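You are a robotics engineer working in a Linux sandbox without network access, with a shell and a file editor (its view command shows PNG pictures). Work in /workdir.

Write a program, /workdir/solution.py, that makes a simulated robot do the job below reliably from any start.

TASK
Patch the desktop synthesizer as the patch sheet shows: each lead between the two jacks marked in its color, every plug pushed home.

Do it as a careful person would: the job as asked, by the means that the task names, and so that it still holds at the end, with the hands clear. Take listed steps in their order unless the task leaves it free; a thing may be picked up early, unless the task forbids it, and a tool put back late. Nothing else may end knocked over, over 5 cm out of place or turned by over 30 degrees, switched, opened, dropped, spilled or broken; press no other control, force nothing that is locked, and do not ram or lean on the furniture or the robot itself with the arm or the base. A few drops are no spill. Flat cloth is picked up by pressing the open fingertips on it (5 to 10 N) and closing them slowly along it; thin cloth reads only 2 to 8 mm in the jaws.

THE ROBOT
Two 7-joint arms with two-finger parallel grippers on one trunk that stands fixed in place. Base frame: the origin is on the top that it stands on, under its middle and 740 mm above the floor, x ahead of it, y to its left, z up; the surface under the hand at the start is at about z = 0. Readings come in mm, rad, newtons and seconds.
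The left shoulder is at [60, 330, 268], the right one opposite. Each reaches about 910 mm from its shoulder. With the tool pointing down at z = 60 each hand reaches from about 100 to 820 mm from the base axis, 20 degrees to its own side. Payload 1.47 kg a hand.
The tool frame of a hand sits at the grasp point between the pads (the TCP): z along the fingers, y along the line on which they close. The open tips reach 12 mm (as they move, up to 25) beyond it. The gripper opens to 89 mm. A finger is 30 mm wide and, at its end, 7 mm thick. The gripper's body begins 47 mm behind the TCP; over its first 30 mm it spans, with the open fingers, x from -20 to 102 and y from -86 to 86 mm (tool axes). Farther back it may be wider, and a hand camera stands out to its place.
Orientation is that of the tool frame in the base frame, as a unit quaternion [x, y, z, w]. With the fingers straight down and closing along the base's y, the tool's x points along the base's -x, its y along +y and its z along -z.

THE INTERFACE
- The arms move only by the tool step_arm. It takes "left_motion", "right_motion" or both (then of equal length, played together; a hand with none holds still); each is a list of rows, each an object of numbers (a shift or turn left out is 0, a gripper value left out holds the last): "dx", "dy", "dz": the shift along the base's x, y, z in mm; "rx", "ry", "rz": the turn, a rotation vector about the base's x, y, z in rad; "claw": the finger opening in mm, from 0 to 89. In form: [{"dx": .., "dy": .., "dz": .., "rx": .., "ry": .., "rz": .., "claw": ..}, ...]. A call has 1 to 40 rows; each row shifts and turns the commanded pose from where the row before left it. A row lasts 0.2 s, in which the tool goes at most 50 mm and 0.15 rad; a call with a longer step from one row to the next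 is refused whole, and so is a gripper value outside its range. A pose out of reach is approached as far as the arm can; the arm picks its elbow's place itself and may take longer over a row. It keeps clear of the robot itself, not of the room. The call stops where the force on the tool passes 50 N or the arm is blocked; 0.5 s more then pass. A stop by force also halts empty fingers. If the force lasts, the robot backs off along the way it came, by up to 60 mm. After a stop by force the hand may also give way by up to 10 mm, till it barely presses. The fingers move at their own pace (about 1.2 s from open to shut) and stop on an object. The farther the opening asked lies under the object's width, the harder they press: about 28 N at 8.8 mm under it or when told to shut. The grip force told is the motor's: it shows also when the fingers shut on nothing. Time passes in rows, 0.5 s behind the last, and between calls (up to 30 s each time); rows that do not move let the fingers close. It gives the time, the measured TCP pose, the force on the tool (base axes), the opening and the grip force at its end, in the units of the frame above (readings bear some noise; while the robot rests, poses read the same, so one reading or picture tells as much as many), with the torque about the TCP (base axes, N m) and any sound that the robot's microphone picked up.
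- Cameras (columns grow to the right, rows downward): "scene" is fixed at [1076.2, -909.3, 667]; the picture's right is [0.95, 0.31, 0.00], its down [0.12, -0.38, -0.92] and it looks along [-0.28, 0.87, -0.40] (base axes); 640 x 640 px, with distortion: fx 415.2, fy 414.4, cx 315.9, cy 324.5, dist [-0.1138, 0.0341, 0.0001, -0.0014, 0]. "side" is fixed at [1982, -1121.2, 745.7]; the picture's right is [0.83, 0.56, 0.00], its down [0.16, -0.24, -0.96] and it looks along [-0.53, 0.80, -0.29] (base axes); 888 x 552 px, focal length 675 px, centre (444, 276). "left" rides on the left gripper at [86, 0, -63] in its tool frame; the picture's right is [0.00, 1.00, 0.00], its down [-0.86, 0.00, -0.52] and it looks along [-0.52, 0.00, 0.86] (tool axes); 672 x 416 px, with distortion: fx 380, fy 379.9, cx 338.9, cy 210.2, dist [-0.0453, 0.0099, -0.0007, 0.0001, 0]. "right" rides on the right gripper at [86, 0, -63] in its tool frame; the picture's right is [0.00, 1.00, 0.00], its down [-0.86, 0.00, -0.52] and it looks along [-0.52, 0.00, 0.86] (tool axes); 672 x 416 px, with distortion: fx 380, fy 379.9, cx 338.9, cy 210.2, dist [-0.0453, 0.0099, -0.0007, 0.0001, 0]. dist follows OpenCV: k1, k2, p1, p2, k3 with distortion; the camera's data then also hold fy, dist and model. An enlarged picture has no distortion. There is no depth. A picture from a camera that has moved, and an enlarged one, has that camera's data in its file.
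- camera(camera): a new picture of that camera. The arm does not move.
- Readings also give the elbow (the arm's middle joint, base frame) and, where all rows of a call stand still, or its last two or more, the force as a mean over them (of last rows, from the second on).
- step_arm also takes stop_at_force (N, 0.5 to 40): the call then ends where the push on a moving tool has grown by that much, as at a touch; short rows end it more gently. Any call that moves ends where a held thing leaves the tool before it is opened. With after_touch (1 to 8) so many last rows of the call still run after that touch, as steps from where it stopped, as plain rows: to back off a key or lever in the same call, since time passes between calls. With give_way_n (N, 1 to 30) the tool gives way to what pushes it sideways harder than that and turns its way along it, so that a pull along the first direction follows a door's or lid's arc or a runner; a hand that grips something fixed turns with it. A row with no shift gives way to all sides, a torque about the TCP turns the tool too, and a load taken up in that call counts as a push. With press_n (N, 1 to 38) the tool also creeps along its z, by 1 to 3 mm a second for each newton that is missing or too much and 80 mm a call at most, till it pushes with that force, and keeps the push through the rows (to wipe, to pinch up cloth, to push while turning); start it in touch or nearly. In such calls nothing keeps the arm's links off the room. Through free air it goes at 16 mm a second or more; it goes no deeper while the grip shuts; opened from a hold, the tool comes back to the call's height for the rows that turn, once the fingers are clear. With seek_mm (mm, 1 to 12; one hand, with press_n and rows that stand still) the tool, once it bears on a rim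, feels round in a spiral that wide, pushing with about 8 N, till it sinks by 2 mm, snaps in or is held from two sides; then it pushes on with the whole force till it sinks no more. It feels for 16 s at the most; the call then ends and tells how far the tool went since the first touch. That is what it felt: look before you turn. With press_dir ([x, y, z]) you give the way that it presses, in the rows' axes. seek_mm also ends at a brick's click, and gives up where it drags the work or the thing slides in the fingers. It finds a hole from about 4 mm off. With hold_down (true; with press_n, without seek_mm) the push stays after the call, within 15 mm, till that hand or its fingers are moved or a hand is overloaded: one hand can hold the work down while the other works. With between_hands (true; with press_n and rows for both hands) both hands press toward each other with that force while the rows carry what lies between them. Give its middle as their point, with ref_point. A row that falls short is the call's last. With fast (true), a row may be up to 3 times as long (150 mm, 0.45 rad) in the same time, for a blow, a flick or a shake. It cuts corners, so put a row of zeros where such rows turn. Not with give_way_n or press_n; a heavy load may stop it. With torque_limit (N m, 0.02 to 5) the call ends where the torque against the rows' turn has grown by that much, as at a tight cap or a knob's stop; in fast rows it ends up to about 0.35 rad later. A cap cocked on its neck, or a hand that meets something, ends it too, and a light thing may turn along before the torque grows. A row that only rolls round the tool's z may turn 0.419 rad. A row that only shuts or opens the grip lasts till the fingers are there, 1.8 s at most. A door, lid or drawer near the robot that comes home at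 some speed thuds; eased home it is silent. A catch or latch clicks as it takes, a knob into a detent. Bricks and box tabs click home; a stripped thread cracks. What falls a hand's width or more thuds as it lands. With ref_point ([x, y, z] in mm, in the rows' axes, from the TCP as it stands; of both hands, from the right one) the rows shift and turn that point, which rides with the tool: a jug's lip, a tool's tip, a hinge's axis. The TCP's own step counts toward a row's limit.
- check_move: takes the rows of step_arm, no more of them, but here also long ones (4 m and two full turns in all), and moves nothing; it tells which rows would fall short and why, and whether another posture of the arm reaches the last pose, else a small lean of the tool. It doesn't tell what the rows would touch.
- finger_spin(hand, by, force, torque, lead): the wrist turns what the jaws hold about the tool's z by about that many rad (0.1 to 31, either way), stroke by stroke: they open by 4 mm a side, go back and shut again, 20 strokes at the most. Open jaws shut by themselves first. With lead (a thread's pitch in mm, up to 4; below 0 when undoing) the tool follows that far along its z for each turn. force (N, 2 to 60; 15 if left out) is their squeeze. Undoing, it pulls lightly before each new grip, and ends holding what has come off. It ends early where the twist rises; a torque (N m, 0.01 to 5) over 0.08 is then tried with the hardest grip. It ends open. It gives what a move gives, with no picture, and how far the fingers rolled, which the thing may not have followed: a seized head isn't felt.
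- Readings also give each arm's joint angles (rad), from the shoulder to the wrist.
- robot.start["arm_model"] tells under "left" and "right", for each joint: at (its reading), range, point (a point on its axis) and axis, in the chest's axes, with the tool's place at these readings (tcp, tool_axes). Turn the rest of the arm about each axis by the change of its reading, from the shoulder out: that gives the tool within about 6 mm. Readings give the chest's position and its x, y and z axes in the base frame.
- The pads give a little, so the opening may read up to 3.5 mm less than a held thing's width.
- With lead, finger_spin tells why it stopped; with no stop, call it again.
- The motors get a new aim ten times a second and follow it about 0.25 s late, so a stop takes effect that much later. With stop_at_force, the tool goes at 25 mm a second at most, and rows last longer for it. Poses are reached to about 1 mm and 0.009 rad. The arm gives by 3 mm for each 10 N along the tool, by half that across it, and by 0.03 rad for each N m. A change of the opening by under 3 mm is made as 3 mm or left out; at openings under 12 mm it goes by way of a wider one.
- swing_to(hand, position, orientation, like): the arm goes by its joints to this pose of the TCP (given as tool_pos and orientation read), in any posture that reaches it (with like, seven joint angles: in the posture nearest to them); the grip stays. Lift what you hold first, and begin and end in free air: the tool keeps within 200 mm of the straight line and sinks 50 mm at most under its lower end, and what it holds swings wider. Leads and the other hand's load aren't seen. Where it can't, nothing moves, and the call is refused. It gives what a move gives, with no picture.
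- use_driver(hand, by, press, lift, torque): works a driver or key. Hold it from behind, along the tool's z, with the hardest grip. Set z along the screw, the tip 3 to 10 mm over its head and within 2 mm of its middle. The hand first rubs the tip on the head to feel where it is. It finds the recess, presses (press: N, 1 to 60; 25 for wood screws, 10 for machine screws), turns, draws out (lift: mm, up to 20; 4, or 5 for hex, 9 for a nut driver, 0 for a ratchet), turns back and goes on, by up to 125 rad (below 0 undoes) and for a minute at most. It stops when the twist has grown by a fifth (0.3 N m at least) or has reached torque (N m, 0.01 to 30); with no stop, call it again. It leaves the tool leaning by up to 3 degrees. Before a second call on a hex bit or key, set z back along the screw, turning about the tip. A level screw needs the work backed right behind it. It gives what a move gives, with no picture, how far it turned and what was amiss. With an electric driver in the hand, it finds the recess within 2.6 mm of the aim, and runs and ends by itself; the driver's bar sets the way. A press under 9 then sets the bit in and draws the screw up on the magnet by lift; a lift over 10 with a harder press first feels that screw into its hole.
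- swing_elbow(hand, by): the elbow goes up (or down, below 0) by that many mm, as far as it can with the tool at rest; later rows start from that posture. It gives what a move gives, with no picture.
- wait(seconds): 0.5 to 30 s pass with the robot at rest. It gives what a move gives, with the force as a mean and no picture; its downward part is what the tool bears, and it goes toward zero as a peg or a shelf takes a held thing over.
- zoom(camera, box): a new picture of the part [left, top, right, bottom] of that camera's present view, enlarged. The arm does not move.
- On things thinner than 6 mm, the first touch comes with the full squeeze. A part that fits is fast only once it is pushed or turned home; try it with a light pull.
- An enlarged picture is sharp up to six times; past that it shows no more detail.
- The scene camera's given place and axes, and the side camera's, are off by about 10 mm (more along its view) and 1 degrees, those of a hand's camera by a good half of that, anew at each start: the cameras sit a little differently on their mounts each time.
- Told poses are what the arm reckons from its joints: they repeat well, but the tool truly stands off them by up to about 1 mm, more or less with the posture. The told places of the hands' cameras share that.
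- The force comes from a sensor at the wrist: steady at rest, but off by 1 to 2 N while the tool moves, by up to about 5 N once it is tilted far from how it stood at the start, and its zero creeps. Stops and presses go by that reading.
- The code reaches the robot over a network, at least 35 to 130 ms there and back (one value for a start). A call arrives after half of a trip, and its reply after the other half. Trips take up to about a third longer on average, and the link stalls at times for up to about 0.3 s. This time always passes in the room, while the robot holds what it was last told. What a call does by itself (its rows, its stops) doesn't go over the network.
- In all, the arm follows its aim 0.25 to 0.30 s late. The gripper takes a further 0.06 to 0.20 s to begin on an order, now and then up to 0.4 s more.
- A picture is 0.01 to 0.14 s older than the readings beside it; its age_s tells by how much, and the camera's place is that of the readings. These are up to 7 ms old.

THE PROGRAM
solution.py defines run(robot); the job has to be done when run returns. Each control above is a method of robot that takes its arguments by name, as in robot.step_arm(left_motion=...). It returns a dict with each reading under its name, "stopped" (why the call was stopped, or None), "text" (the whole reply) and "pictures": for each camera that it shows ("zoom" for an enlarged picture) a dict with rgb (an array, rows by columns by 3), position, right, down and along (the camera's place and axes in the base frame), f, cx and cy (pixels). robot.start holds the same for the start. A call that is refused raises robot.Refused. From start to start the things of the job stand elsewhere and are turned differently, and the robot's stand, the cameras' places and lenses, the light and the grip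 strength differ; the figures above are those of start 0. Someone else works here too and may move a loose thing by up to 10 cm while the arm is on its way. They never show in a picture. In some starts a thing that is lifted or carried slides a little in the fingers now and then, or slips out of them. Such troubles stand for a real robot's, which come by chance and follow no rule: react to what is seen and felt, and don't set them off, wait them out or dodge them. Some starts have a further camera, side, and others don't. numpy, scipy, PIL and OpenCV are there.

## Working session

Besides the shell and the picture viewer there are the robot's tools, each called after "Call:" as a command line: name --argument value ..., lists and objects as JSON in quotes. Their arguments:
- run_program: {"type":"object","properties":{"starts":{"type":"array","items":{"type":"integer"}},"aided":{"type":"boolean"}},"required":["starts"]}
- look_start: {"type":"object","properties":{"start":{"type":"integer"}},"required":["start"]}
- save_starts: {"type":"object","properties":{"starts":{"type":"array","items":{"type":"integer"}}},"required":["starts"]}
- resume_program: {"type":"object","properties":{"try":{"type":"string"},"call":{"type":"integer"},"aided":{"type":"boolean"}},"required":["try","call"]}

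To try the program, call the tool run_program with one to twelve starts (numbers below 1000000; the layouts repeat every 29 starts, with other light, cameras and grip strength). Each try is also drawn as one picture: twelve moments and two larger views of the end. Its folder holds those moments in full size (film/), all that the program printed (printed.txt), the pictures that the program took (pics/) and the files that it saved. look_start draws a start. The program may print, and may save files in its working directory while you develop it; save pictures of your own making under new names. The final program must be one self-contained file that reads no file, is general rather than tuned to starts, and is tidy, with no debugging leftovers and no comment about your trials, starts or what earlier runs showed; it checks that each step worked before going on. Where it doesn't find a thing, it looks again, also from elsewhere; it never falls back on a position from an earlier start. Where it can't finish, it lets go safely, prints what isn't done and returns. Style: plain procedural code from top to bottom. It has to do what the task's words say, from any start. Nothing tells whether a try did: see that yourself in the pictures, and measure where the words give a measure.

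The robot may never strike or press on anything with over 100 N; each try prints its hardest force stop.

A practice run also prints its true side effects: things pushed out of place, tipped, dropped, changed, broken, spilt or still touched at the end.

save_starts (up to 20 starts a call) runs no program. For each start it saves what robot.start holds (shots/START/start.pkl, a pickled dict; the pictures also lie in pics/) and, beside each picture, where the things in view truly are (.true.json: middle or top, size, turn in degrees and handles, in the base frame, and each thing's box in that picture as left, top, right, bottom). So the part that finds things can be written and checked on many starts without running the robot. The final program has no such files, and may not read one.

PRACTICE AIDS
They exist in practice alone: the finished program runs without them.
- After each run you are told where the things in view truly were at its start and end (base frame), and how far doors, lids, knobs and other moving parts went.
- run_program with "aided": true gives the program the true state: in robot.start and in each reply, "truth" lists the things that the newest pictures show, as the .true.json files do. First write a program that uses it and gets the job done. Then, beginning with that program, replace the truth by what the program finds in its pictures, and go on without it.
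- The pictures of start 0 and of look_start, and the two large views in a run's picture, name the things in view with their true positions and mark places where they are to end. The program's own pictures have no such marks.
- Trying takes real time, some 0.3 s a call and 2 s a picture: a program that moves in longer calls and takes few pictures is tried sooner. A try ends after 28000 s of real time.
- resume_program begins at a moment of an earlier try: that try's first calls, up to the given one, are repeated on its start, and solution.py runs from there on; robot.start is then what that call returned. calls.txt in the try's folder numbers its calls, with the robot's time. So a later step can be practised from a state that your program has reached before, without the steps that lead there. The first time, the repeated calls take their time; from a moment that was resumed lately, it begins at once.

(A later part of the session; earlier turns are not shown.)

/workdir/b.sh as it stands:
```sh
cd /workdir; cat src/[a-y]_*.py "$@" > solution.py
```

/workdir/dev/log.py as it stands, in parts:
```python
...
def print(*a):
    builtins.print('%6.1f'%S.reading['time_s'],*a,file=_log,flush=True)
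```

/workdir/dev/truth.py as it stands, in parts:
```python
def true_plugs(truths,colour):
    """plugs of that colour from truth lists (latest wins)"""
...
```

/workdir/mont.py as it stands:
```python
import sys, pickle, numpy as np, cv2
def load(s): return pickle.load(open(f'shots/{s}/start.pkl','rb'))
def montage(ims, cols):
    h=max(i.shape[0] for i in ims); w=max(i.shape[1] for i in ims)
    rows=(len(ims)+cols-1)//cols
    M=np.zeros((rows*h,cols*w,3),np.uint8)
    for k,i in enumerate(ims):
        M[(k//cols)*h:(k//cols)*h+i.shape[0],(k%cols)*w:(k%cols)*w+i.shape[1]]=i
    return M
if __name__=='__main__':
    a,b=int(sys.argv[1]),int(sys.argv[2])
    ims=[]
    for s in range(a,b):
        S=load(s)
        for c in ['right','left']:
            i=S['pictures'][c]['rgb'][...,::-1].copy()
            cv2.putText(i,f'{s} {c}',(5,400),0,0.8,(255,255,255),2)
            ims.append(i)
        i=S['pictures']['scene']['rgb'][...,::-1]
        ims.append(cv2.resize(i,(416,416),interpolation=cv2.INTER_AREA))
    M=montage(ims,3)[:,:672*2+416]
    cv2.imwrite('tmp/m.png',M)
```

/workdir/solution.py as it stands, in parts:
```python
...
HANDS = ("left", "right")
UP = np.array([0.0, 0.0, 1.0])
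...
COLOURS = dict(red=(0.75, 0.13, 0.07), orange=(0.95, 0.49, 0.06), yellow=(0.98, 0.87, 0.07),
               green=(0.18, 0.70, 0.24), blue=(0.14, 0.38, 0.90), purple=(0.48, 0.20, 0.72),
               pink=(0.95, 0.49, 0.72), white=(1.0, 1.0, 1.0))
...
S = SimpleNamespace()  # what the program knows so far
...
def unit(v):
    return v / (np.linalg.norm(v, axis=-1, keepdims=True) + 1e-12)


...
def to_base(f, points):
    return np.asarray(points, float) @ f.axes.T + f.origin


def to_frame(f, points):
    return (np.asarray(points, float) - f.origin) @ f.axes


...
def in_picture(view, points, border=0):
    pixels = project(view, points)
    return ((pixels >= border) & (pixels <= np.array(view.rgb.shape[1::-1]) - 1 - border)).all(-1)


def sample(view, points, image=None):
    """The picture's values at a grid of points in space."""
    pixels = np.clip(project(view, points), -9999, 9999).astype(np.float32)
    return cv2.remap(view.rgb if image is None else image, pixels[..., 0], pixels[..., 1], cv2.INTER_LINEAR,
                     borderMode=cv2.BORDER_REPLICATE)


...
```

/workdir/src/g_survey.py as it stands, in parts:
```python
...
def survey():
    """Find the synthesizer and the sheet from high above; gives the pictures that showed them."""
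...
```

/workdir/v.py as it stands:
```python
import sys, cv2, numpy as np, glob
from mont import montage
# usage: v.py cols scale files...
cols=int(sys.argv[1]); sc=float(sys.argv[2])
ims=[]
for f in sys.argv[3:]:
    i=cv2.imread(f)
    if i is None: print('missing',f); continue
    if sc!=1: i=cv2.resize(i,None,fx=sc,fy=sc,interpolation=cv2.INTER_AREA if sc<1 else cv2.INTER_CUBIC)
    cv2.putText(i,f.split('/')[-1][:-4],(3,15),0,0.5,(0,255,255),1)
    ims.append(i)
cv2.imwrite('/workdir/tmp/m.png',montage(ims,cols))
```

```bash
cd /workdir; ls runs/018_start145 runs/018_start145/film runs/018_start145/views runs/017_start0 runs/017_start0/views; python3 v.py 2 0.8 runs/018_start145/s0.png runs/018_start145/s1.png runs/018_start116/s0.png runs/018_start116/s1.png
```

```text
runs/017_start0:
calls.txt
fail_blue.png
fail_green.png
fail_orange.png
fail_pink.png
fail_purple.png
fail_red.png
fail_white.png
fail_yellow.png
film
film.png
log.txt
pics
printed.txt
s012_green.png
solution.py
views

runs/017_start0/views:
000_plug.pkl
001_held.pkl
002_aim.pkl
003_plug.pkl
004_held.pkl
005_aim.pkl
006_plug.pkl
007_held.pkl
008_aim.pkl
009_plug.pkl
010_held.pkl
011_aim.pkl
012_plug.pkl
013_held.pkl
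014_aim.pkl
015_plug.pkl
016_plug.pkl
017_held.pkl
018_aim.pkl
019_plug.pkl
020_held.pkl
021_aim.pkl
022_plug.pkl

runs/018_start145:
calls.txt
film
film.png
log.txt
pics
printed.txt
s0.png
s1.png
solution.py
views

runs/018_start145/film:
00_0s.png
01_15s.png
02_27s.png
03_39s.png
04_56s.png
05_70s.png
06_82s.png
07_95s.png
08_107s.png
09_120s.png
10_135s.png
11_147s.png

runs/018_start145/views:
000_plug.pkl
001_held.pkl
002_aim.pkl
003_plug.pkl
004_held.pkl
005_aim.pkl
```

View /workdir/tmp/m.png

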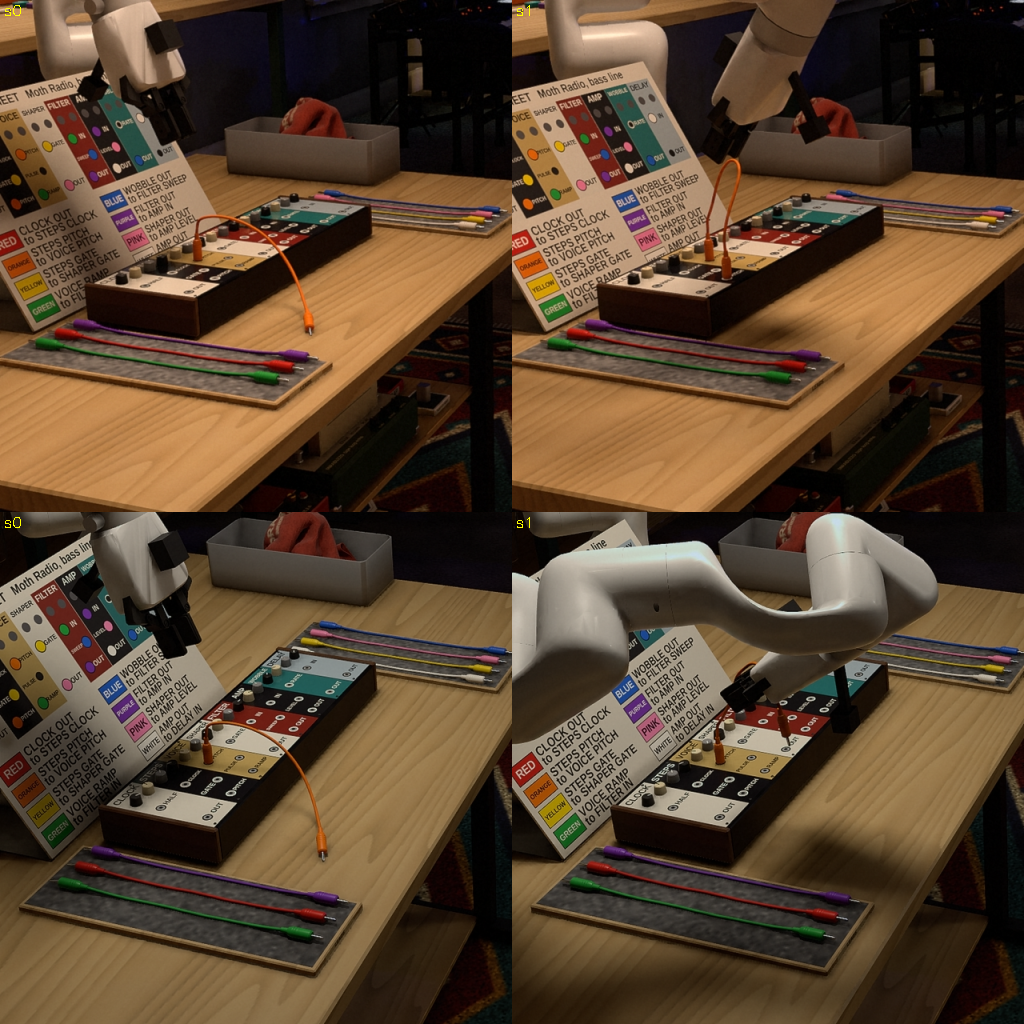

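```bash
cd /workdir; cat dev/t_aid.py dev/rec.py dev/truth.py dev/quick.py dev/log.py src/setup_dev.py hv.py; python3 hv.py 3 0.55 runs/018_start145/views/001_held.pkl runs/018_start145/views/002_aim.pkl runs/018_start145/views/005_aim.pkl runs/018_start116/views/001_held.pkl runs/018_start116/views/002_aim.pkl runs/018_start87/views/002_aim.pkl
```

```text
note=print
def describe(p):
    if p.jack is None: return 'move %s %.2f %s'%(p.hand,p.cost,[to_frame(S.synth,l.point)[:2].round() for l in p.laid])
    pv=to_frame(S.synth,p.pivot[1][0])
    return '%s j%d %.2f %s u=%d yaw %d H %d rest %s'%(p.hand,p.jack,p.cost,'pin' if pv[2]>0 else 'rear',round(pv[0]),round(np.degrees(wrap(p.yaw-S.synth.yaw))),max(x[0][2] for x in p.carry),p.resting_place and to_frame(S.synth,p.resting_place)[:2].round())
_K=[0]
def kp(kind,**k):
    keep('%03d_%s'%(_K[0],kind),**k); _K[0]+=1
def find_plugs(colour,views,centre,reach):
    kp('plug',views=views,colour=colour,centre=centre)
    P=[p for p in true_plugs([v.truth for v in views],colour) if not any(np.linalg.norm(p.centre-to_base(S.synth,JACKS[j]))<12 for j in S.seated)]
    return sorted([p for p in P if np.linalg.norm(p.point-centre)<200],key=lambda p:np.linalg.norm(p.point-centre))
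def held_view(hand):
    p,R=pose_now(hand)
    return look_closer(hand,p+np.array([[x,y,z] for x in(-22,22) for y in(-24,24) for z in (20,70)])@R.T)
def held_truth(hand,colour,v):
    p,R=pose_now(hand)
    T=[t for t in v.truth if t['name']==colour+' mini plug']
    t=min(T,key=lambda t:np.linalg.norm(t['centre']-p)); c=R.T@(t['centre']-p)
    return c,t
def measure_held(hand,colour):
    v=held_view(hand); kp('held',views=[v],colour=colour)
    c,t=held_truth(hand,colour,v); a=np.radians(t['tilt']); S.tilt=a
    print('held',c,t['tilt'])
    return c*[1,0,1]+20.5*np.array([np.sin(a),0,np.cos(a)]),a
def aim(hand,colour,jack):
    v=held_view(hand); kp('aim',views=[v],colour=colour,jack=jack)
    c,t=held_truth(hand,colour,v); p,R=pose_now(hand)
    tip=c+R.T@[0,0,-20.5]; print('aim',c,t['tilt'])
    return to_base(S.synth,JACKS[jack]),tip,unit(tip-CAMERA_IN_TOOL)
def scene_zoom(name):
    import json
    c=S.robot.start['pictures']['scene']; P=to_base(S.synth,[[u,v,z] for u in(-330,330) for v in(-270,80) for z in(-50,150)])
    d=(P-c['position'])@np.c_[c['right'],c['down'],c['along']]; px=np.array([c['cx'],c['cy']])+c['f']*d[:,:2]/d[:,2:]
    lo,hi=np.clip(px.min(0),0,600),np.clip(px.max(0),40,640)
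    cv2.imwrite(name+'.png',S.robot.zoom(camera='scene',box=[int(x) for x in(*lo,*hi)])['pictures']['zoom']['rgb'][...,::-1])

# dev: keep every view with the truth
import os
os.makedirs('views',exist_ok=True)
_make_view=make_view
_N=[0]
class _Rob:
    def __init__(s,r): s.r=r; s.truth=None
    def __getattr__(s,k):
        f=getattr(s.r,k)
        if k in('camera','zoom'):
            def g(**a):
                x=f(**a); s.truth=x.get('truth'); return x
            return g
        return f
def make_view(hand,picture):
    v=_make_view(hand,picture); v.truth=S.robot.truth; v.n=_N[0]; v.time=S.reading['time_s']; _N[0]+=1
    return v
def keep(name,**things):
    pickle.dump(dict(things,synth=S.synth,sheet=S.sheet,mount=S.mount,seated=dict(S.seated),lens=S.lens,reading={k:v for k,v in S.reading.items() if k not in('pictures',)}),open('views/%s.pkl'%name,'wb'))

def true_plugs(truths,colour):
    """plugs of that colour from truth lists (latest wins)"""
    out=[]
    for T in truths[::-1]:
        if not T: continue
        L=[t for t in T if t['name']==colour+' mini lead']
        for t in T:
            if t['name']==colour+' mini plug':
                c=np.array(t['centre'],float)
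                if any(np.linalg.norm(c-o.centre)<15 for o in out): continue
                LL=L or [t for U in truths[::-1] if U for t in U if t['name']==colour+' mini lead']
                if not LL: continue
                e=min((np.array(x,float) for x in LL[0]['corners']),key=lambda x:np.linalg.norm(x-c))
                ax=unit(c-e)
                if t['tilt']==90: ax=unit(ax*[1,1,0]); c[2]-=.5
                out.append(SimpleNamespace(centre=c,axis=ax,point=c-6.5*ax))
    return out

# dev: skip the survey, take the layout from an earlier run
import re
START=int(re.search(r'start(\d+)',os.getcwd()).group(1)) if 'start' in os.getcwd() else None
def quick(robot,layout=0):
    begin(_Rob(robot))
    d=pickle.load(open('/workdir/runs/016_start%d/views/survey.pkl'%layout,'rb'))
    S.synth,S.sheet,S.lens,S.free_height=d['synth'],d['sheet'],d['lens'],ARCH_HEIGHT
    T=[v.truth for v in d['views']+d['cal']]
    S.lying={c:true_plugs(T,c) for c in COLOURS}
    S.table=cv2.convexHull(np.array([p.point[:2] for P in S.lying.values() for p in P]+[foot_of(h)[:2] for h in HANDS],np.float32))
    step_rows('left',[{'claw':24.0}]); step_rows('right',[{'claw':24.0}])
import pickle, builtins
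np.set_printoptions(precision=2,suppress=True,linewidth=170)
_log=open('log.txt','w')
def print(*a):
    builtins.print('%6.1f'%S.reading['time_s'],*a,file=_log,flush=True)

def begin(robot):
    S.robot, S.reading = robot, robot.start
    S.arms = {hand: make_arm(robot.start, hand) for hand in HANDS}
    S.mount = {hand: np.zeros(6) for hand in HANDS}
    S.lens = {}
    S.synth = S.sheet = None
    S.seated = {}
    S.free_height = SHEET_HEIGHT + 20
import sys,pickle,glob,cv2,numpy as np
from mont import montage
# hv.py cols scale pkl...
ims=[]
for f in sys.argv[3:]:
    for v in pickle.load(open(f,'rb'))['views']:
        i=cv2.resize(v.rgb[...,::-1].copy(),None,fx=float(sys.argv[2]),fy=float(sys.argv[2]),interpolation=cv2.INTER_AREA)
        cv2.putText(i,f.split('/')[-1][:-4],(3,15),0,0.5,(0,255,255),1); ims.append(i)
cv2.imwrite('/workdir/tmp/m.png',montage(ims,int(sys.argv[1])))
```

View /workdir/tmp/m.png

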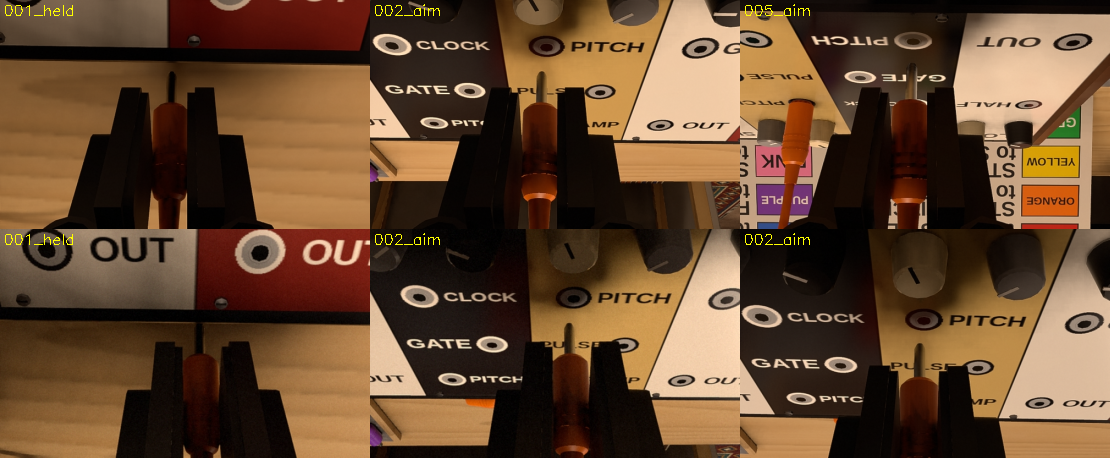

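```bash
cd /workdir; python3 hv.py 4 0.5 runs/018_start{0,87,116,145}/views/003_plug.pkl runs/018_start{29,58}/views/000_plug.pkl; python3 -c "
import pickle
d=pickle.load(open('runs/018_start87/views/003_plug.pkl','rb'))
for v in d['views']: print(v.rgb.shape,v.f,v.told[0]); print([t for t in v.truth if 'orange' in t['name']])
"
```

```text
(416, 672, 3) 559.0 [658.6  22.2 336.7]
[{'name': 'orange mini lead', 'centre': [491.0, 19.0, 73.0], 'corners': [[396.0, 22.0, 85.0], [396.0, 22.0, 85.0], [581.0, -23.0, 15.0], [581.0, -23.0, 15.0]], 'top_z': 112.0}, {'name': 'orange mini plug', 'centre': [596.0, -45.0, 7.0], 'size': [11.0, 11.0, 41.0], 'yaw': -161.0, 'tilt': 73, 'foot_top_z': [-6.0, 21.0]}, {'name': 'orange mini plug', 'centre': [396.0, 22.0, 57.0], 'size': [11.0, 11.0, 41.0], 'yaw': 0.0, 'tilt': 1, 'foot_top_z': [36.0, 77.0]}]
(416, 672, 3) 558.6 [ 621.5 -113.3  336.8]
[{'name': 'orange mini lead', 'centre': [491.0, 19.0, 73.0], 'corners': [[396.0, 22.0, 85.0], [396.0, 22.0, 85.0], [581.0, -23.0, 15.0], [581.0, -23.0, 15.0]], 'top_z': 112.0}, {'name': 'orange mini plug', 'centre': [596.0, -45.0, 7.0], 'size': [11.0, 11.0, 41.0], 'yaw': -161.0, 'tilt': 73, 'foot_top_z': [-6.0, 21.0]}, {'name': 'orange mini plug', 'centre': [396.0, 22.0, 57.0], 'size': [11.0, 11.0, 41.0], 'yaw': 0.0, 'tilt': 1, 'foot_top_z': [36.0, 77.0]}]
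```

View /workdir/tmp/m.png

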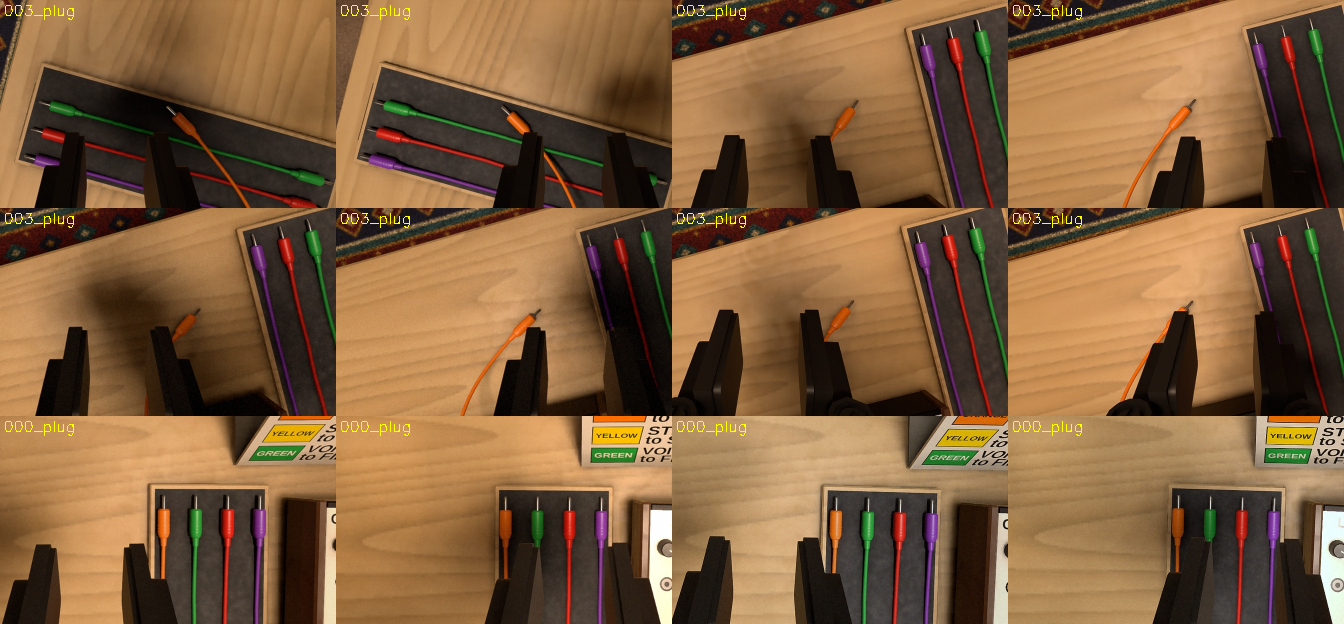

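```bash
cd /workdir; ls shots | wc -l; python3 - <<'E'
import pickle,glob,cv2,numpy as np
from mont import montage
ims=[]
for s in (0,1,2,4,5,6,7,8,10,11,13,14):
    d=pickle.load(open('runs/016_start%d/views/survey.pkl'%s,'rb'))
    v=d['views'][0]
    i=cv2.resize(v.rgb[...,::-1].copy(),None,fx=.7,fy=.7,interpolation=cv2.INTER_AREA); cv2.putText(i,str(s),(3,15),0,.6,(0,255,255),2); ims.append(i)
cv2.imwrite('tmp/m.png',montage(ims,3))
E
cat src/e_synth.py src/f_sheet.py
```

```text
29

# ---------------------------------------------------------------- finding the synthesizer

def panel_pattern(pitch):
    """The panel as seen from above, rows from its front to its back."""
    points = grid(np.zeros(3), heading(0), heading(np.pi / 2), SYNTH_HALF[0] + 6, SYNTH_HALF[1] + 6, pitch)
    u, v = points[..., 0], points[..., 1]
    pattern = MODULE_RGB[np.clip((u + 216) // 54, 0, 7).astype(int)]
    pattern[(np.abs(u) > 216) | (np.abs(v) > 72)] = (40, 28, 22)
    pattern[(np.abs(u) > SYNTH_HALF[0]) | (np.abs(v) > SYNTH_HALF[1] + 1)] = (185, 140, 90)
    return pattern.astype(np.float32)


def synth_guesses(views, centre, reach, yaws):
    """Places where the pictures look like the panel, the best first."""
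    pitch, found = 4.0, []
    pattern = panel_pattern(pitch)
    blurred = [cv2.GaussianBlur(view.rgb, (0, 0), 1.0) for view in views]
    for yaw in yaws:
        points = grid(np.r_[centre[:2], PANEL_HEIGHT], heading(yaw), heading(yaw + np.pi / 2),
                      reach + SYNTH_HALF[0], reach + SYNTH_HALF[1], pitch)
        score = sum(np.maximum(0, cv2.matchTemplate(sample(view, points, image).astype(np.float32), pattern,
                                                    cv2.TM_CCOEFF_NORMED)) ** 2
                    for view, image in zip(views, blurred))
        row, column = np.unravel_index(score.argmax(), score.shape)
        found.append((score.max(), frame(points[row + len(pattern) // 2, column + pattern.shape[1] // 2], yaw)))
    guesses = []
    for _, guess in sorted(found, key=lambda item: -item[0]):
        if all(abs(wrap(guess.yaw - g.yaw)) > 0.2 for g in guesses):
            guesses.append(guess)
    return guesses[:4]


def jack_pattern(jack, pitch, blur):
    """A jack from above: hole, nut and a printed ring that stands out from its module."""
    radius = np.linalg.norm(grid(np.zeros(3), heading(0), heading(np.pi / 2), 7.5, 7.5, pitch), axis=-1)
    light = MODULE_RGB[JACK_SLOTS[jack][0]].mean() > 128
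    pattern = np.select([radius < 2, radius < 4.3, radius < 6.2], [0, 0.5, 0 if light else 1], 0.8 if light else 0.1)
    return cv2.GaussianBlur(pattern.astype(np.float32), (0, 0), blur / pitch)


def peak_of(score):
    """Row and column of the highest value, to a fraction of a cell; None at the border."""
    row, column = np.unravel_index(score.argmax(), score.shape)
    if not (0 < row < score.shape[0] - 1 and 0 < column < score.shape[1] - 1):
        return None
    lines = score[row - 1:row + 2, column], score[row, column - 1:column + 2]
    return np.array([row, column]) + [0.5 * (a - c) / (a - 2 * b + c - 1e-9) for a, b, c in lines]


def spot_jacks(view, synth, reach):
    """Pixels of the jacks that show within reach of where they are expected, as (view, jack, pixel)."""
    grey = cv2.cvtColor(view.rgb, cv2.COLOR_RGB2GRAY).astype(np.float32)
    places, spots, pitch = to_base(synth, JACKS), [], 0.4
    for jack in np.flatnonzero(in_picture(view, places, 8)):
        if jack in S.seated:
            continue
        pixel_size = np.linalg.norm(places[jack] - view.told[0]) / view.f
        points = grid(places[jack], synth.axes[:, 0], synth.axes[:, 1], reach + 7.5, reach + 7.5, pitch)
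        score = cv2.matchTemplate(sample(view, points, grey), jack_pattern(jack, pitch, 0.3 + 0.6 * pixel_size),
                                  cv2.TM_CCOEFF_NORMED)
        peak = peak_of(score)
        if peak is not None and score.max() > 0.68:
            offset = (peak[::-1] - (len(score) - 1) / 2) * pitch
            spots.append((view, jack, project(view, places[jack] + synth.axes[:, :2] @ offset)))
    return spots


def spot_errors(spots, synth, mounts):
    """How far each spotted jack lies from its expected pixel, in mm at the jack."""
    errors = []
    for view, jack, pixel in spots:
        place = to_base(synth, JACKS[jack])
        size = np.linalg.norm(place - view.told[0]) / view.f
        errors.append((project(view, place, mounts[view.hand]) - pixel) * size)
    return np.array(errors).reshape(-1, 2)


def fit_synth(views, guess, reaches=(14, 5)):
    """The synthesizer's place that fits the jacks in the pictures, and the jacks that agree with it."""
    synth, spots = guess, []
    for reach in reaches:
        spots = [spot for view in views for spot in spot_jacks(view, synth, reach)]
        if len(spots) < 3:
            return guess, []

        def moved(x, synth=synth):
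            return frame(synth.origin + [x[0], x[1], 0], synth.yaw + x[2] / 200)

        fit = least_squares(lambda x: spot_errors(spots, moved(x), S.mount).ravel(), np.zeros(3), loss="soft_l1")
        synth = moved(fit.x)
    return synth, [s for s, e in zip(spots, spot_errors(spots, synth, S.mount)) if np.linalg.norm(e) < 2.5]


def find_synth(views, centre=(330, 0), reach=300, yaws=np.radians(np.arange(0, 360, 4))):
    """The synthesizer's place and the jacks seen on it, from the picture that shows it best."""
    fits = [fit_synth([view], guess, (20, 6)) for guess in synth_guesses(views, centre, reach, yaws) for view in views]
    return max(fits, key=lambda fit: len(fit[1]))


def calibrate(views):
    """Fit the cameras' mounts and the synthesizer's place to the jacks seen from several sides."""
    spots = [spot for view in views for spot in fit_synth([view], S.synth, (22, 5))[1]]
    if min(len({id(s[0]) for s in spots if s[0].hand == hand}) for hand in HANDS) < 3:
        return False
    first = S.synth

    def unpack(x):
        scale = [1, 1, 1, 0.002, 0.002, 0.002]
        return frame(first.origin + x[:3], first.yaw + x[3] / 200), dict(left=x[4:10] * scale, right=x[10:] * scale)

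    def misfit(x):
        return np.r_[spot_errors(spots, *unpack(x)).ravel(), x[4:] / 40]

    fit = least_squares(misfit, np.zeros(16), loss="soft_l1", f_scale=0.4)
    S.synth, S.mount = unpack(fit.x)
    return np.median(np.abs(fit.fun)) < 0.6


# ---------------------------------------------------------------- reading the sheet

def sheet_slope(sheet):
    return sheet.axes @ [0, np.cos(SHEET_LEAN), np.sin(SHEET_LEAN)]


def on_sheet(sheet, across, up):
    return sheet.origin + np.multiply.outer(across, sheet.axes[:, 0]) + np.multiply.outer(up, sheet_slope(sheet))


def sheet_pattern(pitch):
    """The sheet's face without its dots and words: paper, the drawn modules and the legend's swatches."""
    points = grid(np.array([0, 155.0, 0]), heading(0), heading(np.pi / 2), 205, 145, pitch)
    across, up = points[..., 0], points[..., 1]
    u, v = across / DRAWING_SCALE, (up - DRAWING_MIDDLE) / DRAWING_SCALE
    pattern = MODULE_RGB[np.clip((u + 216) // 54, 0, 7).astype(int)]
    pattern[(np.abs(u) > 216) | (np.abs(v) > 74)] = MODULE_RGB[0]
    pattern[(np.abs(np.abs(across + 76) - 103) < 22) & (np.abs(up - 71) < 59)] *= 0.55
    return cv2.GaussianBlur(pattern.astype(np.float32), (0, 0), 0.7)


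def match_sheet(views, guess, yaws, backs, reach, pitch):
    """The best place for the sheet among the yaws and backward shifts, up to reach sideways, and its score."""
    pattern, best = sheet_pattern(pitch), (0.0, guess)
    for yaw in yaws:
        for back in backs:
            sheet = frame(to_base(guess, [0, back, 0]), guess.yaw + yaw)
            points = grid(on_sheet(sheet, 0.0, 155.0), sheet.axes[:, 0], sheet_slope(sheet), 205 + reach, 145, pitch)
            score = np.mean([np.maximum(0, cv2.matchTemplate(sample(view, points).astype(np.float32), pattern,
                                                             cv2.TM_CCOEFF_NORMED)[0]) ** 2 for view in views], 0)
            if score.max() > best[0]:
                aside = (score.argmax() - (len(score) - 1) / 2) * pitch
                best = score.max(), frame(to_base(sheet, [aside, 0, 0]), sheet.yaw)
    return np.sqrt(best[0]), best[1]


def fit_sheet(views, guess):
    for yaw_step, back_step, pitch in ((0.04, 7, 3.0), (0.012, 2, 1.5)):
        steps = np.arange(-3, 4)
        score, guess = match_sheet(views, guess, steps * yaw_step, steps * back_step, 4 * back_step + 4, pitch)
    return score, guess


def find_sheet(views):
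    """The sheet stands somewhere behind the synthesizer and faces about the same way."""
    behind = frame(S.synth.origin * [1, 1, 0], S.synth.yaw)
    _, guess = match_sheet(views, behind, np.arange(-7, 8) * 0.08, np.arange(70, 380, 14), 240, 6.0)
    return fit_sheet(views, guess)


def mean_colour(view, sheet, across, up, radius):
    return np.median(sample(view, grid(on_sheet(sheet, across, up), sheet.axes[:, 0], sheet_slope(sheet),
                                       radius, radius, 0.8)).reshape(-1, 3), 0)


def read_sheet(view, sheet):
    """The pair of jacks for each colour, or None where the dots are not all plain to see."""
    across, up = JACKS[:, 0] * DRAWING_SCALE, DRAWING_MIDDLE + JACKS[:, 1] * DRAWING_SCALE
    if not in_picture(view, on_sheet(sheet, across, up), 6).all():
        return None
    shades = np.array([*COLOURS.values(), UNMARKED])
    patch = {}
    for jack in range(len(JACKS)):
        paper = np.max([mean_colour(view, sheet, across[jack], height, 2) for height in (136.5, 283.0)], 0)
        seen = mean_colour(view, sheet, across[jack], up[jack], 2.4) / np.maximum(paper, 1)
        gain = np.clip(shades @ seen / (shades ** 2).sum(1), 0.65, 1.4)
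        misfit = np.linalg.norm(seen - gain[:, None] * shades, axis=1)
        if misfit.min() > 0.3:
            return None
        if misfit.argmin() < len(COLOURS):
            patch.setdefault(list(COLOURS)[misfit.argmin()], []).append(jack)
    return patch if patch and all(len(jacks) == 2 for jacks in patch.values()) else None
```

View /workdir/tmp/m.png

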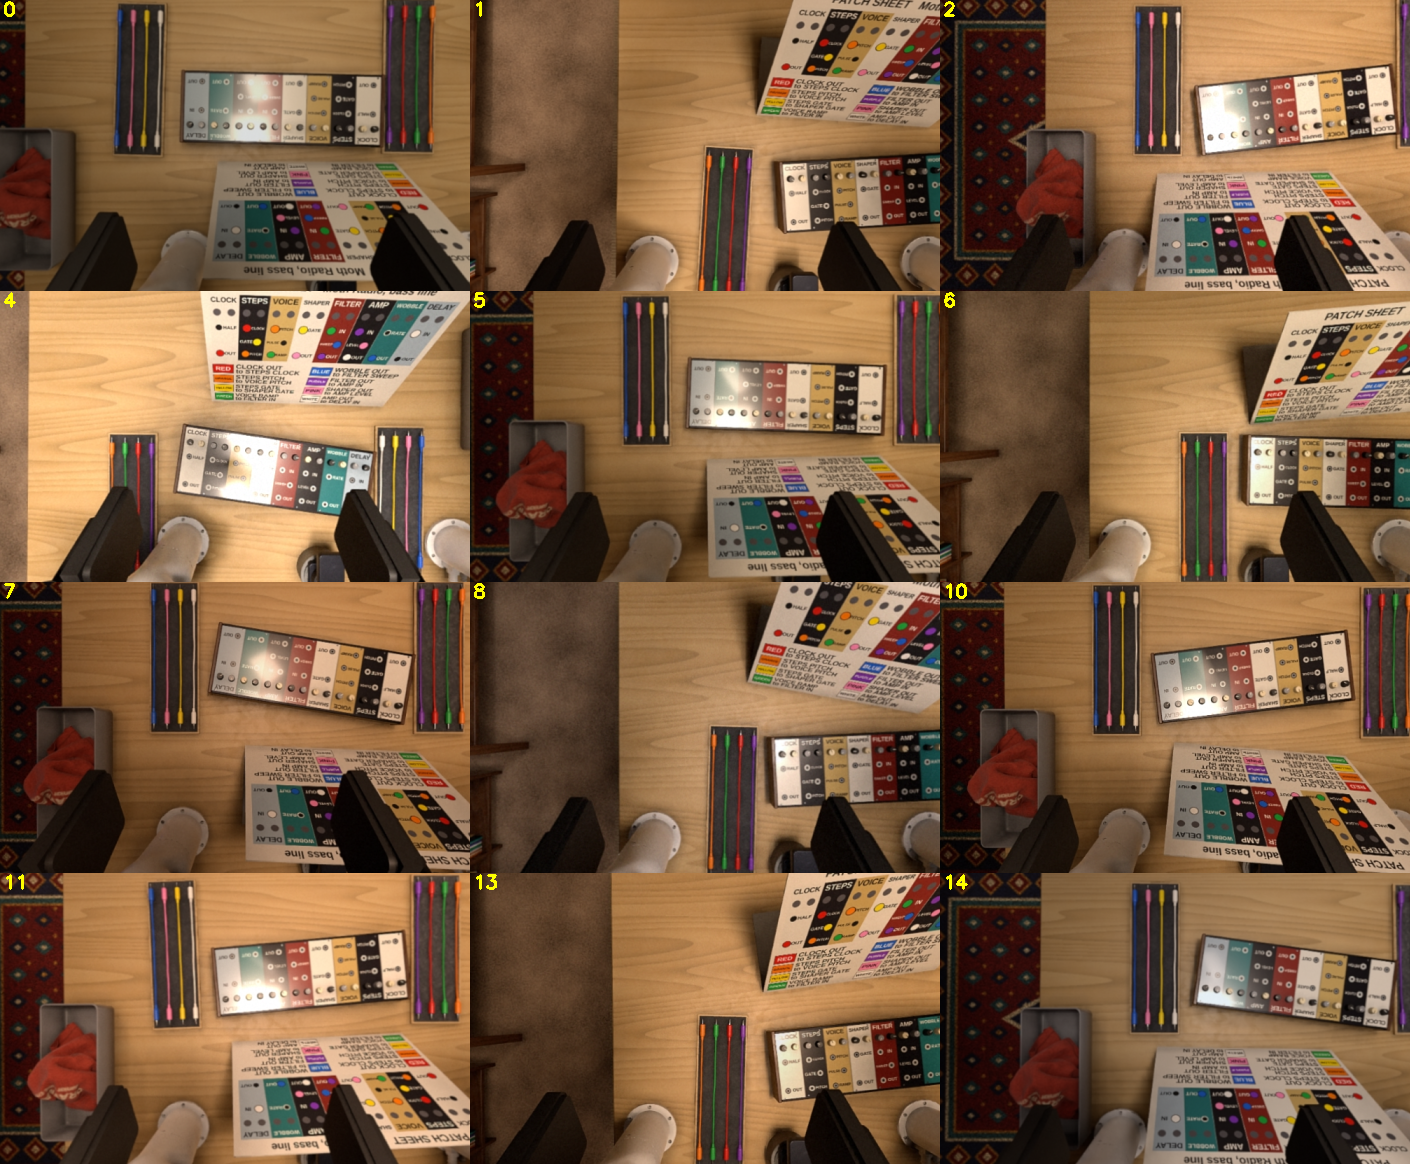

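```bash
cd /workdir; ./b.sh src/setup_dev.py dev/truth.py; cat > tmp/c1.py <<'E'
import sys,pickle; sys.path.insert(0,'/workdir')
from solution import *
np.set_printoptions(precision=2,suppress=True,linewidth=170)
R={c:[] for c in COLOURS}
for s in (0,1,2,4,5,6,7,8,10,11,13,14):
    d=pickle.load(open('runs/016_start%d/views/survey.pkl'%s,'rb')); S.mount=d['mount']; S.synth=d['synth']; S.sheet=d['sheet']
    V=d['views']+d['cal']; T=[v.truth for v in V]
    out=[]
    for v in V:
        P=to_base(S.synth,[[u,w,-50] for u in range(-200,201,20) for w in (-130,-150,-170,110)])
        P=P[in_picture(v,P,5)]
        if len(P)<5: continue
        wood=np.median(sample(v,P[None])[0],0)
        out.append(wood)
        for c in COLOURS:
            for p in true_plugs(T,c):
                if in_picture(v,p.point,10):
                    pts=p.point+np.linspace(-8,8,9)[:,None]*p.axis
                    R[c].append((s,np.median(sample(v,pts[None])[0],0).astype(float),wood))
    print(s,[tuple(int(x) for x in o) for o in out[::2]])
for c in R:
    A=np.array([x[1] for x in R[c]]); W=np.array([x[2] for x in R[c]])
    ok=A.max(1)>0.4*W.max(1)
    B=(A/W)[ok]*[.8,.58,.33]
    print(c,ok.sum(),'raw',np.median(A[ok],0),'rel',np.percentile(B,[10,50,90],axis=0).round(2).tolist(), COLOURS[c])
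E
python3 tmp/c1.py
```

```text
0 [(158, 120, 77), (156, 118, 73), (157, 120, 78), (192, 143, 89), (196, 146, 95)]
1 [(133, 95, 61), (153, 112, 72), (176, 133, 87), (150, 113, 67), (157, 113, 68)]
2 [(219, 160, 104), (214, 155, 98), (209, 155, 102), (208, 147, 87), (191, 135, 85)]
4 [(223, 172, 120), (212, 163, 110), (228, 175, 117), (219, 161, 98), (230, 170, 110)]
5 [(189, 140, 88), (183, 137, 84), (202, 151, 95), (182, 128, 77), (183, 128, 80)]
6 [(137, 102, 67), (141, 105, 61), (179, 140, 93), (183, 135, 85), (178, 133, 81)]
7 [(179, 124, 76), (172, 118, 68), (181, 126, 76), (155, 113, 67), (157, 115, 70)]
8 [(124, 92, 63), (136, 103, 75), (171, 131, 92), (175, 138, 94), (170, 133, 91)]
10 [(180, 133, 83), (183, 133, 80), (183, 136, 84), (164, 116, 67), (172, 123, 75)]
11 [(221, 157, 99), (221, 157, 96), (204, 147, 94), (241, 168, 103), (226, 158, 101)]
13 [(139, 99, 57), (137, 98, 62), (195, 141, 87), (192, 138, 83), (164, 117, 73)]
14 [(163, 125, 85), (169, 130, 87), (176, 136, 93), (159, 119, 80), (176, 132, 90)]
red 123 raw [187.  43.  31.] rel [[0.59, 0.11, 0.06], [0.85, 0.2, 0.13], [1.11, 0.35, 0.25]] (0.75, 0.13, 0.07)
orange 109 raw [214. 101.  28.] rel [[0.74, 0.34, 0.05], [0.96, 0.46, 0.13], [1.24, 0.59, 0.23]] (0.95, 0.49, 0.06)
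yellow 104 raw [186.5 144.5  18.5] rel [[0.55, 0.4, 0.02], [0.86, 0.65, 0.07], [1.04, 0.8, 0.17]] (0.98, 0.87, 0.07)
green 117 raw [ 56. 131.  53.] rel [[0.16, 0.45, 0.15], [0.27, 0.6, 0.23], [0.4, 0.78, 0.32]] (0.18, 0.7, 0.24)
blue 72 raw [ 42.  71. 128.] rel [[0.11, 0.2, 0.39], [0.19, 0.31, 0.5], [0.31, 0.4, 0.59]] (0.14, 0.38, 0.9)
purple 23 raw [107.  50. 111.] rel [[0.42, 0.18, 0.42], [0.53, 0.25, 0.54], [0.64, 0.36, 0.62]] (0.48, 0.2, 0.72)
pink 2 raw [235. 123. 138.] rel [[1.03, 0.52, 0.55], [1.12, 0.58, 0.62], [1.22, 0.64, 0.68]] (0.95, 0.49, 0.72)Traceback (most recent call last):
  File "/workdir/tmp/c1.py", line 23, in <module>
    ok=A.max(1)>0.4*W.max(1)
       ~~~~~^^^
    return umr_maximum(a, axis, None, out, keepdims, initial, where)
numpy.exceptions.AxisError: axis 1 is out of bounds for array of dimension 1
```

```bash
cd /workdir; cat > tmp/c1.py <<'E'
import sys,pickle; sys.path.insert(0,'/workdir')
from solution import *
np.set_printoptions(precision=2,suppress=True,linewidth=170)
R={c:[] for c in list(COLOURS)+['wood','felt']}
for s in (0,1,2,4,5,6,7,8,10,11,13,14):
    d=pickle.load(open('runs/016_start%d/views/survey.pkl'%s,'rb')); S.mount=d['mount']; S.synth=d['synth']; S.sheet=d['sheet']
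    V=d['views']+d['cal']; T=[v.truth for v in V]
    PL={c:true_plugs(T,c) for c in COLOURS}
    if len(PL['yellow'])==2 and len(PL['blue'])==2:
        Y,B=[sorted(PL[c],key=lambda p:to_frame(S.synth,p.point)[1]) for c in('yellow','blue')]
        PL['pink']=[SimpleNamespace(point=(y.point+b.point)/2,axis=y.axis) for y,b in zip(Y,B)]
        PL['white']=[SimpleNamespace(point=y.point+(y.point-b.point)/2,axis=y.axis) for y,b in zip(Y,B)]
    for hand in HANDS:
        VV=[v for v in V if v.hand==hand]
        P=to_base(S.synth,[[-189+54*m+du,w,0] for m in (0,3) for du in range(-20,21,5) for w in range(-66,30,6)])
        W=np.concatenate([sample(v,P[in_picture(v,P,3)][None])[0] for v in VV if in_picture(v,P,3).any()]).astype(float)
        W=W[W[:,1]>np.percentile(W[:,1],25)]
        lev=np.median(W[:,1]); U=W[W.max(1)<250]; white=np.median(U/U[:,1:2],0)*lev
        print(s,hand,white.round(),white/lev,'%.2f'%(len(U)/len(W)),end=' | ' if hand=='left' else '\n')
        for v in VV:
            P=to_base(S.synth,[[u,w,-50] for u in range(-200,201,20) for w in (-130,-150,-170,110)])
            P=P[in_picture(v,P,5)]
            if len(P)>5: R['wood'].append(np.median(sample(v,P[None])[0],0)/white)
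            for c in COLOURS:
                for p in PL[c]:
                    if in_picture(v,p.point,10):
                        pts=p.point+np.linspace(-8,8,9)[:,None]*p.axis
                        x=np.median(sample(v,pts[None])[0],0)
                        if 70<x.max()<250: R[c].append(x/white)
                        if c=='green':
                            x=np.median(sample(v,pts[None]-60*p.axis+15*np.cross(UP,p.axis)-5*UP)[0],0); R['felt'].append(x/white)
for c in R:
    B=np.array(R[c]); m=np.median(B,0); n=np.linalg.norm(B,axis=1)
    print(c,len(B),m,'dir',np.median(unit(B),0),'dev',np.percentile(np.linalg.norm(unit(B)-np.median(unit(B),0),axis=1),[50,75,90]),'gain',np.percentile(n/np.linalg.norm(m),[5,25,75,95]))
E
python3 tmp/c1.py
```

```text
0 left [186. 166. 140.] [1.12 1.   0.85] 1.00 | 0 right [225. 195. 164.] [1.15 1.   0.84] 0.78
1 left [217. 188. 158.] [1.16 1.   0.84] 0.81 | 1 right [218. 186. 154.] [1.17 1.   0.83] 0.84
2 left [258. 232. 202.] [1.11 1.   0.87] 0.09 | 2 right [234. 193. 161.] [1.21 1.   0.83] 0.91
4 left [270. 243. 214.] [1.11 1.   0.88] 0.37 | 4 right [291. 251. 210.] [1.16 1.   0.84] 0.16
5 left [234. 205. 171.] [1.14 1.   0.84] 0.88 | 5 right [220. 182. 151.] [1.21 1.   0.83] 0.91
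6 left [243. 216. 180.] [1.13 1.   0.83] 0.83 | 6 right [259. 224. 183.] [1.16 1.   0.82] 0.44
7 left [220. 179. 146.] [1.23 1.   0.81] 1.00 | 7 right [195. 168. 139.] [1.16 1.   0.83] 1.00
8 left [217. 193. 173.] [1.12 1.   0.9 ] 0.97 | 8 right [243. 224. 204.] [1.08 1.   0.91] 0.71
10 left [229. 196. 164.] [1.17 1.   0.84] 0.99 | 10 right [208. 174. 141.] [1.2  1.   0.81] 1.00
11 left [248. 212. 178.] [1.17 1.   0.84] 0.72 | 11 right [251. 214. 179.] [1.17 1.   0.84] 0.56
13 left [227. 198. 163.] [1.14 1.   0.82] 1.00 | 13 right [240. 207. 171.] [1.16 1.   0.82] 0.99
14 left [215. 195. 177.] [1.1  1.   0.91] 1.00 | 14 right [192. 170. 154.] [1.13 1.   0.9 ] 1.00
red 119 [0.82 0.22 0.19] dir [0.94 0.26 0.23] dev [0.09 0.13 0.18] gain [0.67 0.87 1.12 1.32]
orange 97 [0.93 0.51 0.16] dir [0.87 0.47 0.16] dev [0.05 0.09 0.12] gain [0.7  0.88 1.08 1.23]
yellow 97 [0.81 0.71 0.1 ] dir [0.75 0.66 0.1 ] dev [0.05 0.07 0.1 ] gain [0.49 0.84 1.14 1.23]
green 117 [0.25 0.68 0.33] dir [0.32 0.86 0.41] dev [0.06 0.1  0.13] gain [0.72 0.87 1.12 1.39]
blue 70 [0.18 0.35 0.76] dir [0.22 0.41 0.89] dev [0.05 0.07 0.1 ] gain [0.7  0.83 1.12 1.23]
purple 24 [0.5  0.25 0.74] dir [0.54 0.29 0.79] dev [0.04 0.06 0.08] gain [0.71 0.91 1.12 1.29]
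pink 89 [0.8  0.45 0.63] dir [0.72 0.41 0.56] dev [0.02 0.04 0.06] gain [0.47 0.86 1.15 1.24]
white 106 [0.84 0.82 0.82] dir [0.58 0.57 0.57] dev [0.02 0.03 0.06] gain [0.45 0.8  1.12 1.23]
wood 120 [0.79 0.67 0.5 ] dir [0.69 0.58 0.43] dev [0.01 0.02 0.03] gain [0.72 0.89 1.05 1.15]
felt 137 [0.28 0.28 0.29] dir [0.58 0.57 0.59] dev [0.01 0.02 0.05] gain [0.54 0.86 1.14 1.37]
```

```bash
cd /workdir; python3 - <<'E'
import pickle,cv2,numpy as np
from mont import montage
ims=[]
for f,k,box in (('runs/018_start145/views/005_aim.pkl',0,(230,60,430,416)),('runs/018_start145/views/001_held.pkl',0,(210,80,410,416)),('runs/018_start87/views/003_plug.pkl',1,(270,160,410,300)),('runs/018_start145/views/002_aim.pkl',0,(220,40,400,300))):
    v=pickle.load(open(f,'rb'))['views'][k]; print(v.f,v.rgb.shape)
    i=v.rgb[box[1]:box[3],box[0]:box[2],::-1]; i=(255*(i/255)**.7).astype(np.uint8); s=800/i.shape[0]
    ims.append(cv2.resize(i,None,fx=s,fy=s,interpolation=cv2.INTER_CUBIC)[:800,:520])
cv2.imwrite('tmp/m.png',np.hstack([cv2.resize(i,(i.shape[1],800)) for i in ims]))
E
```

```text
752.2 (416, 672, 3)
752.2 (416, 672, 3)
558.6 (416, 672, 3)
752.2 (416, 672, 3)
```

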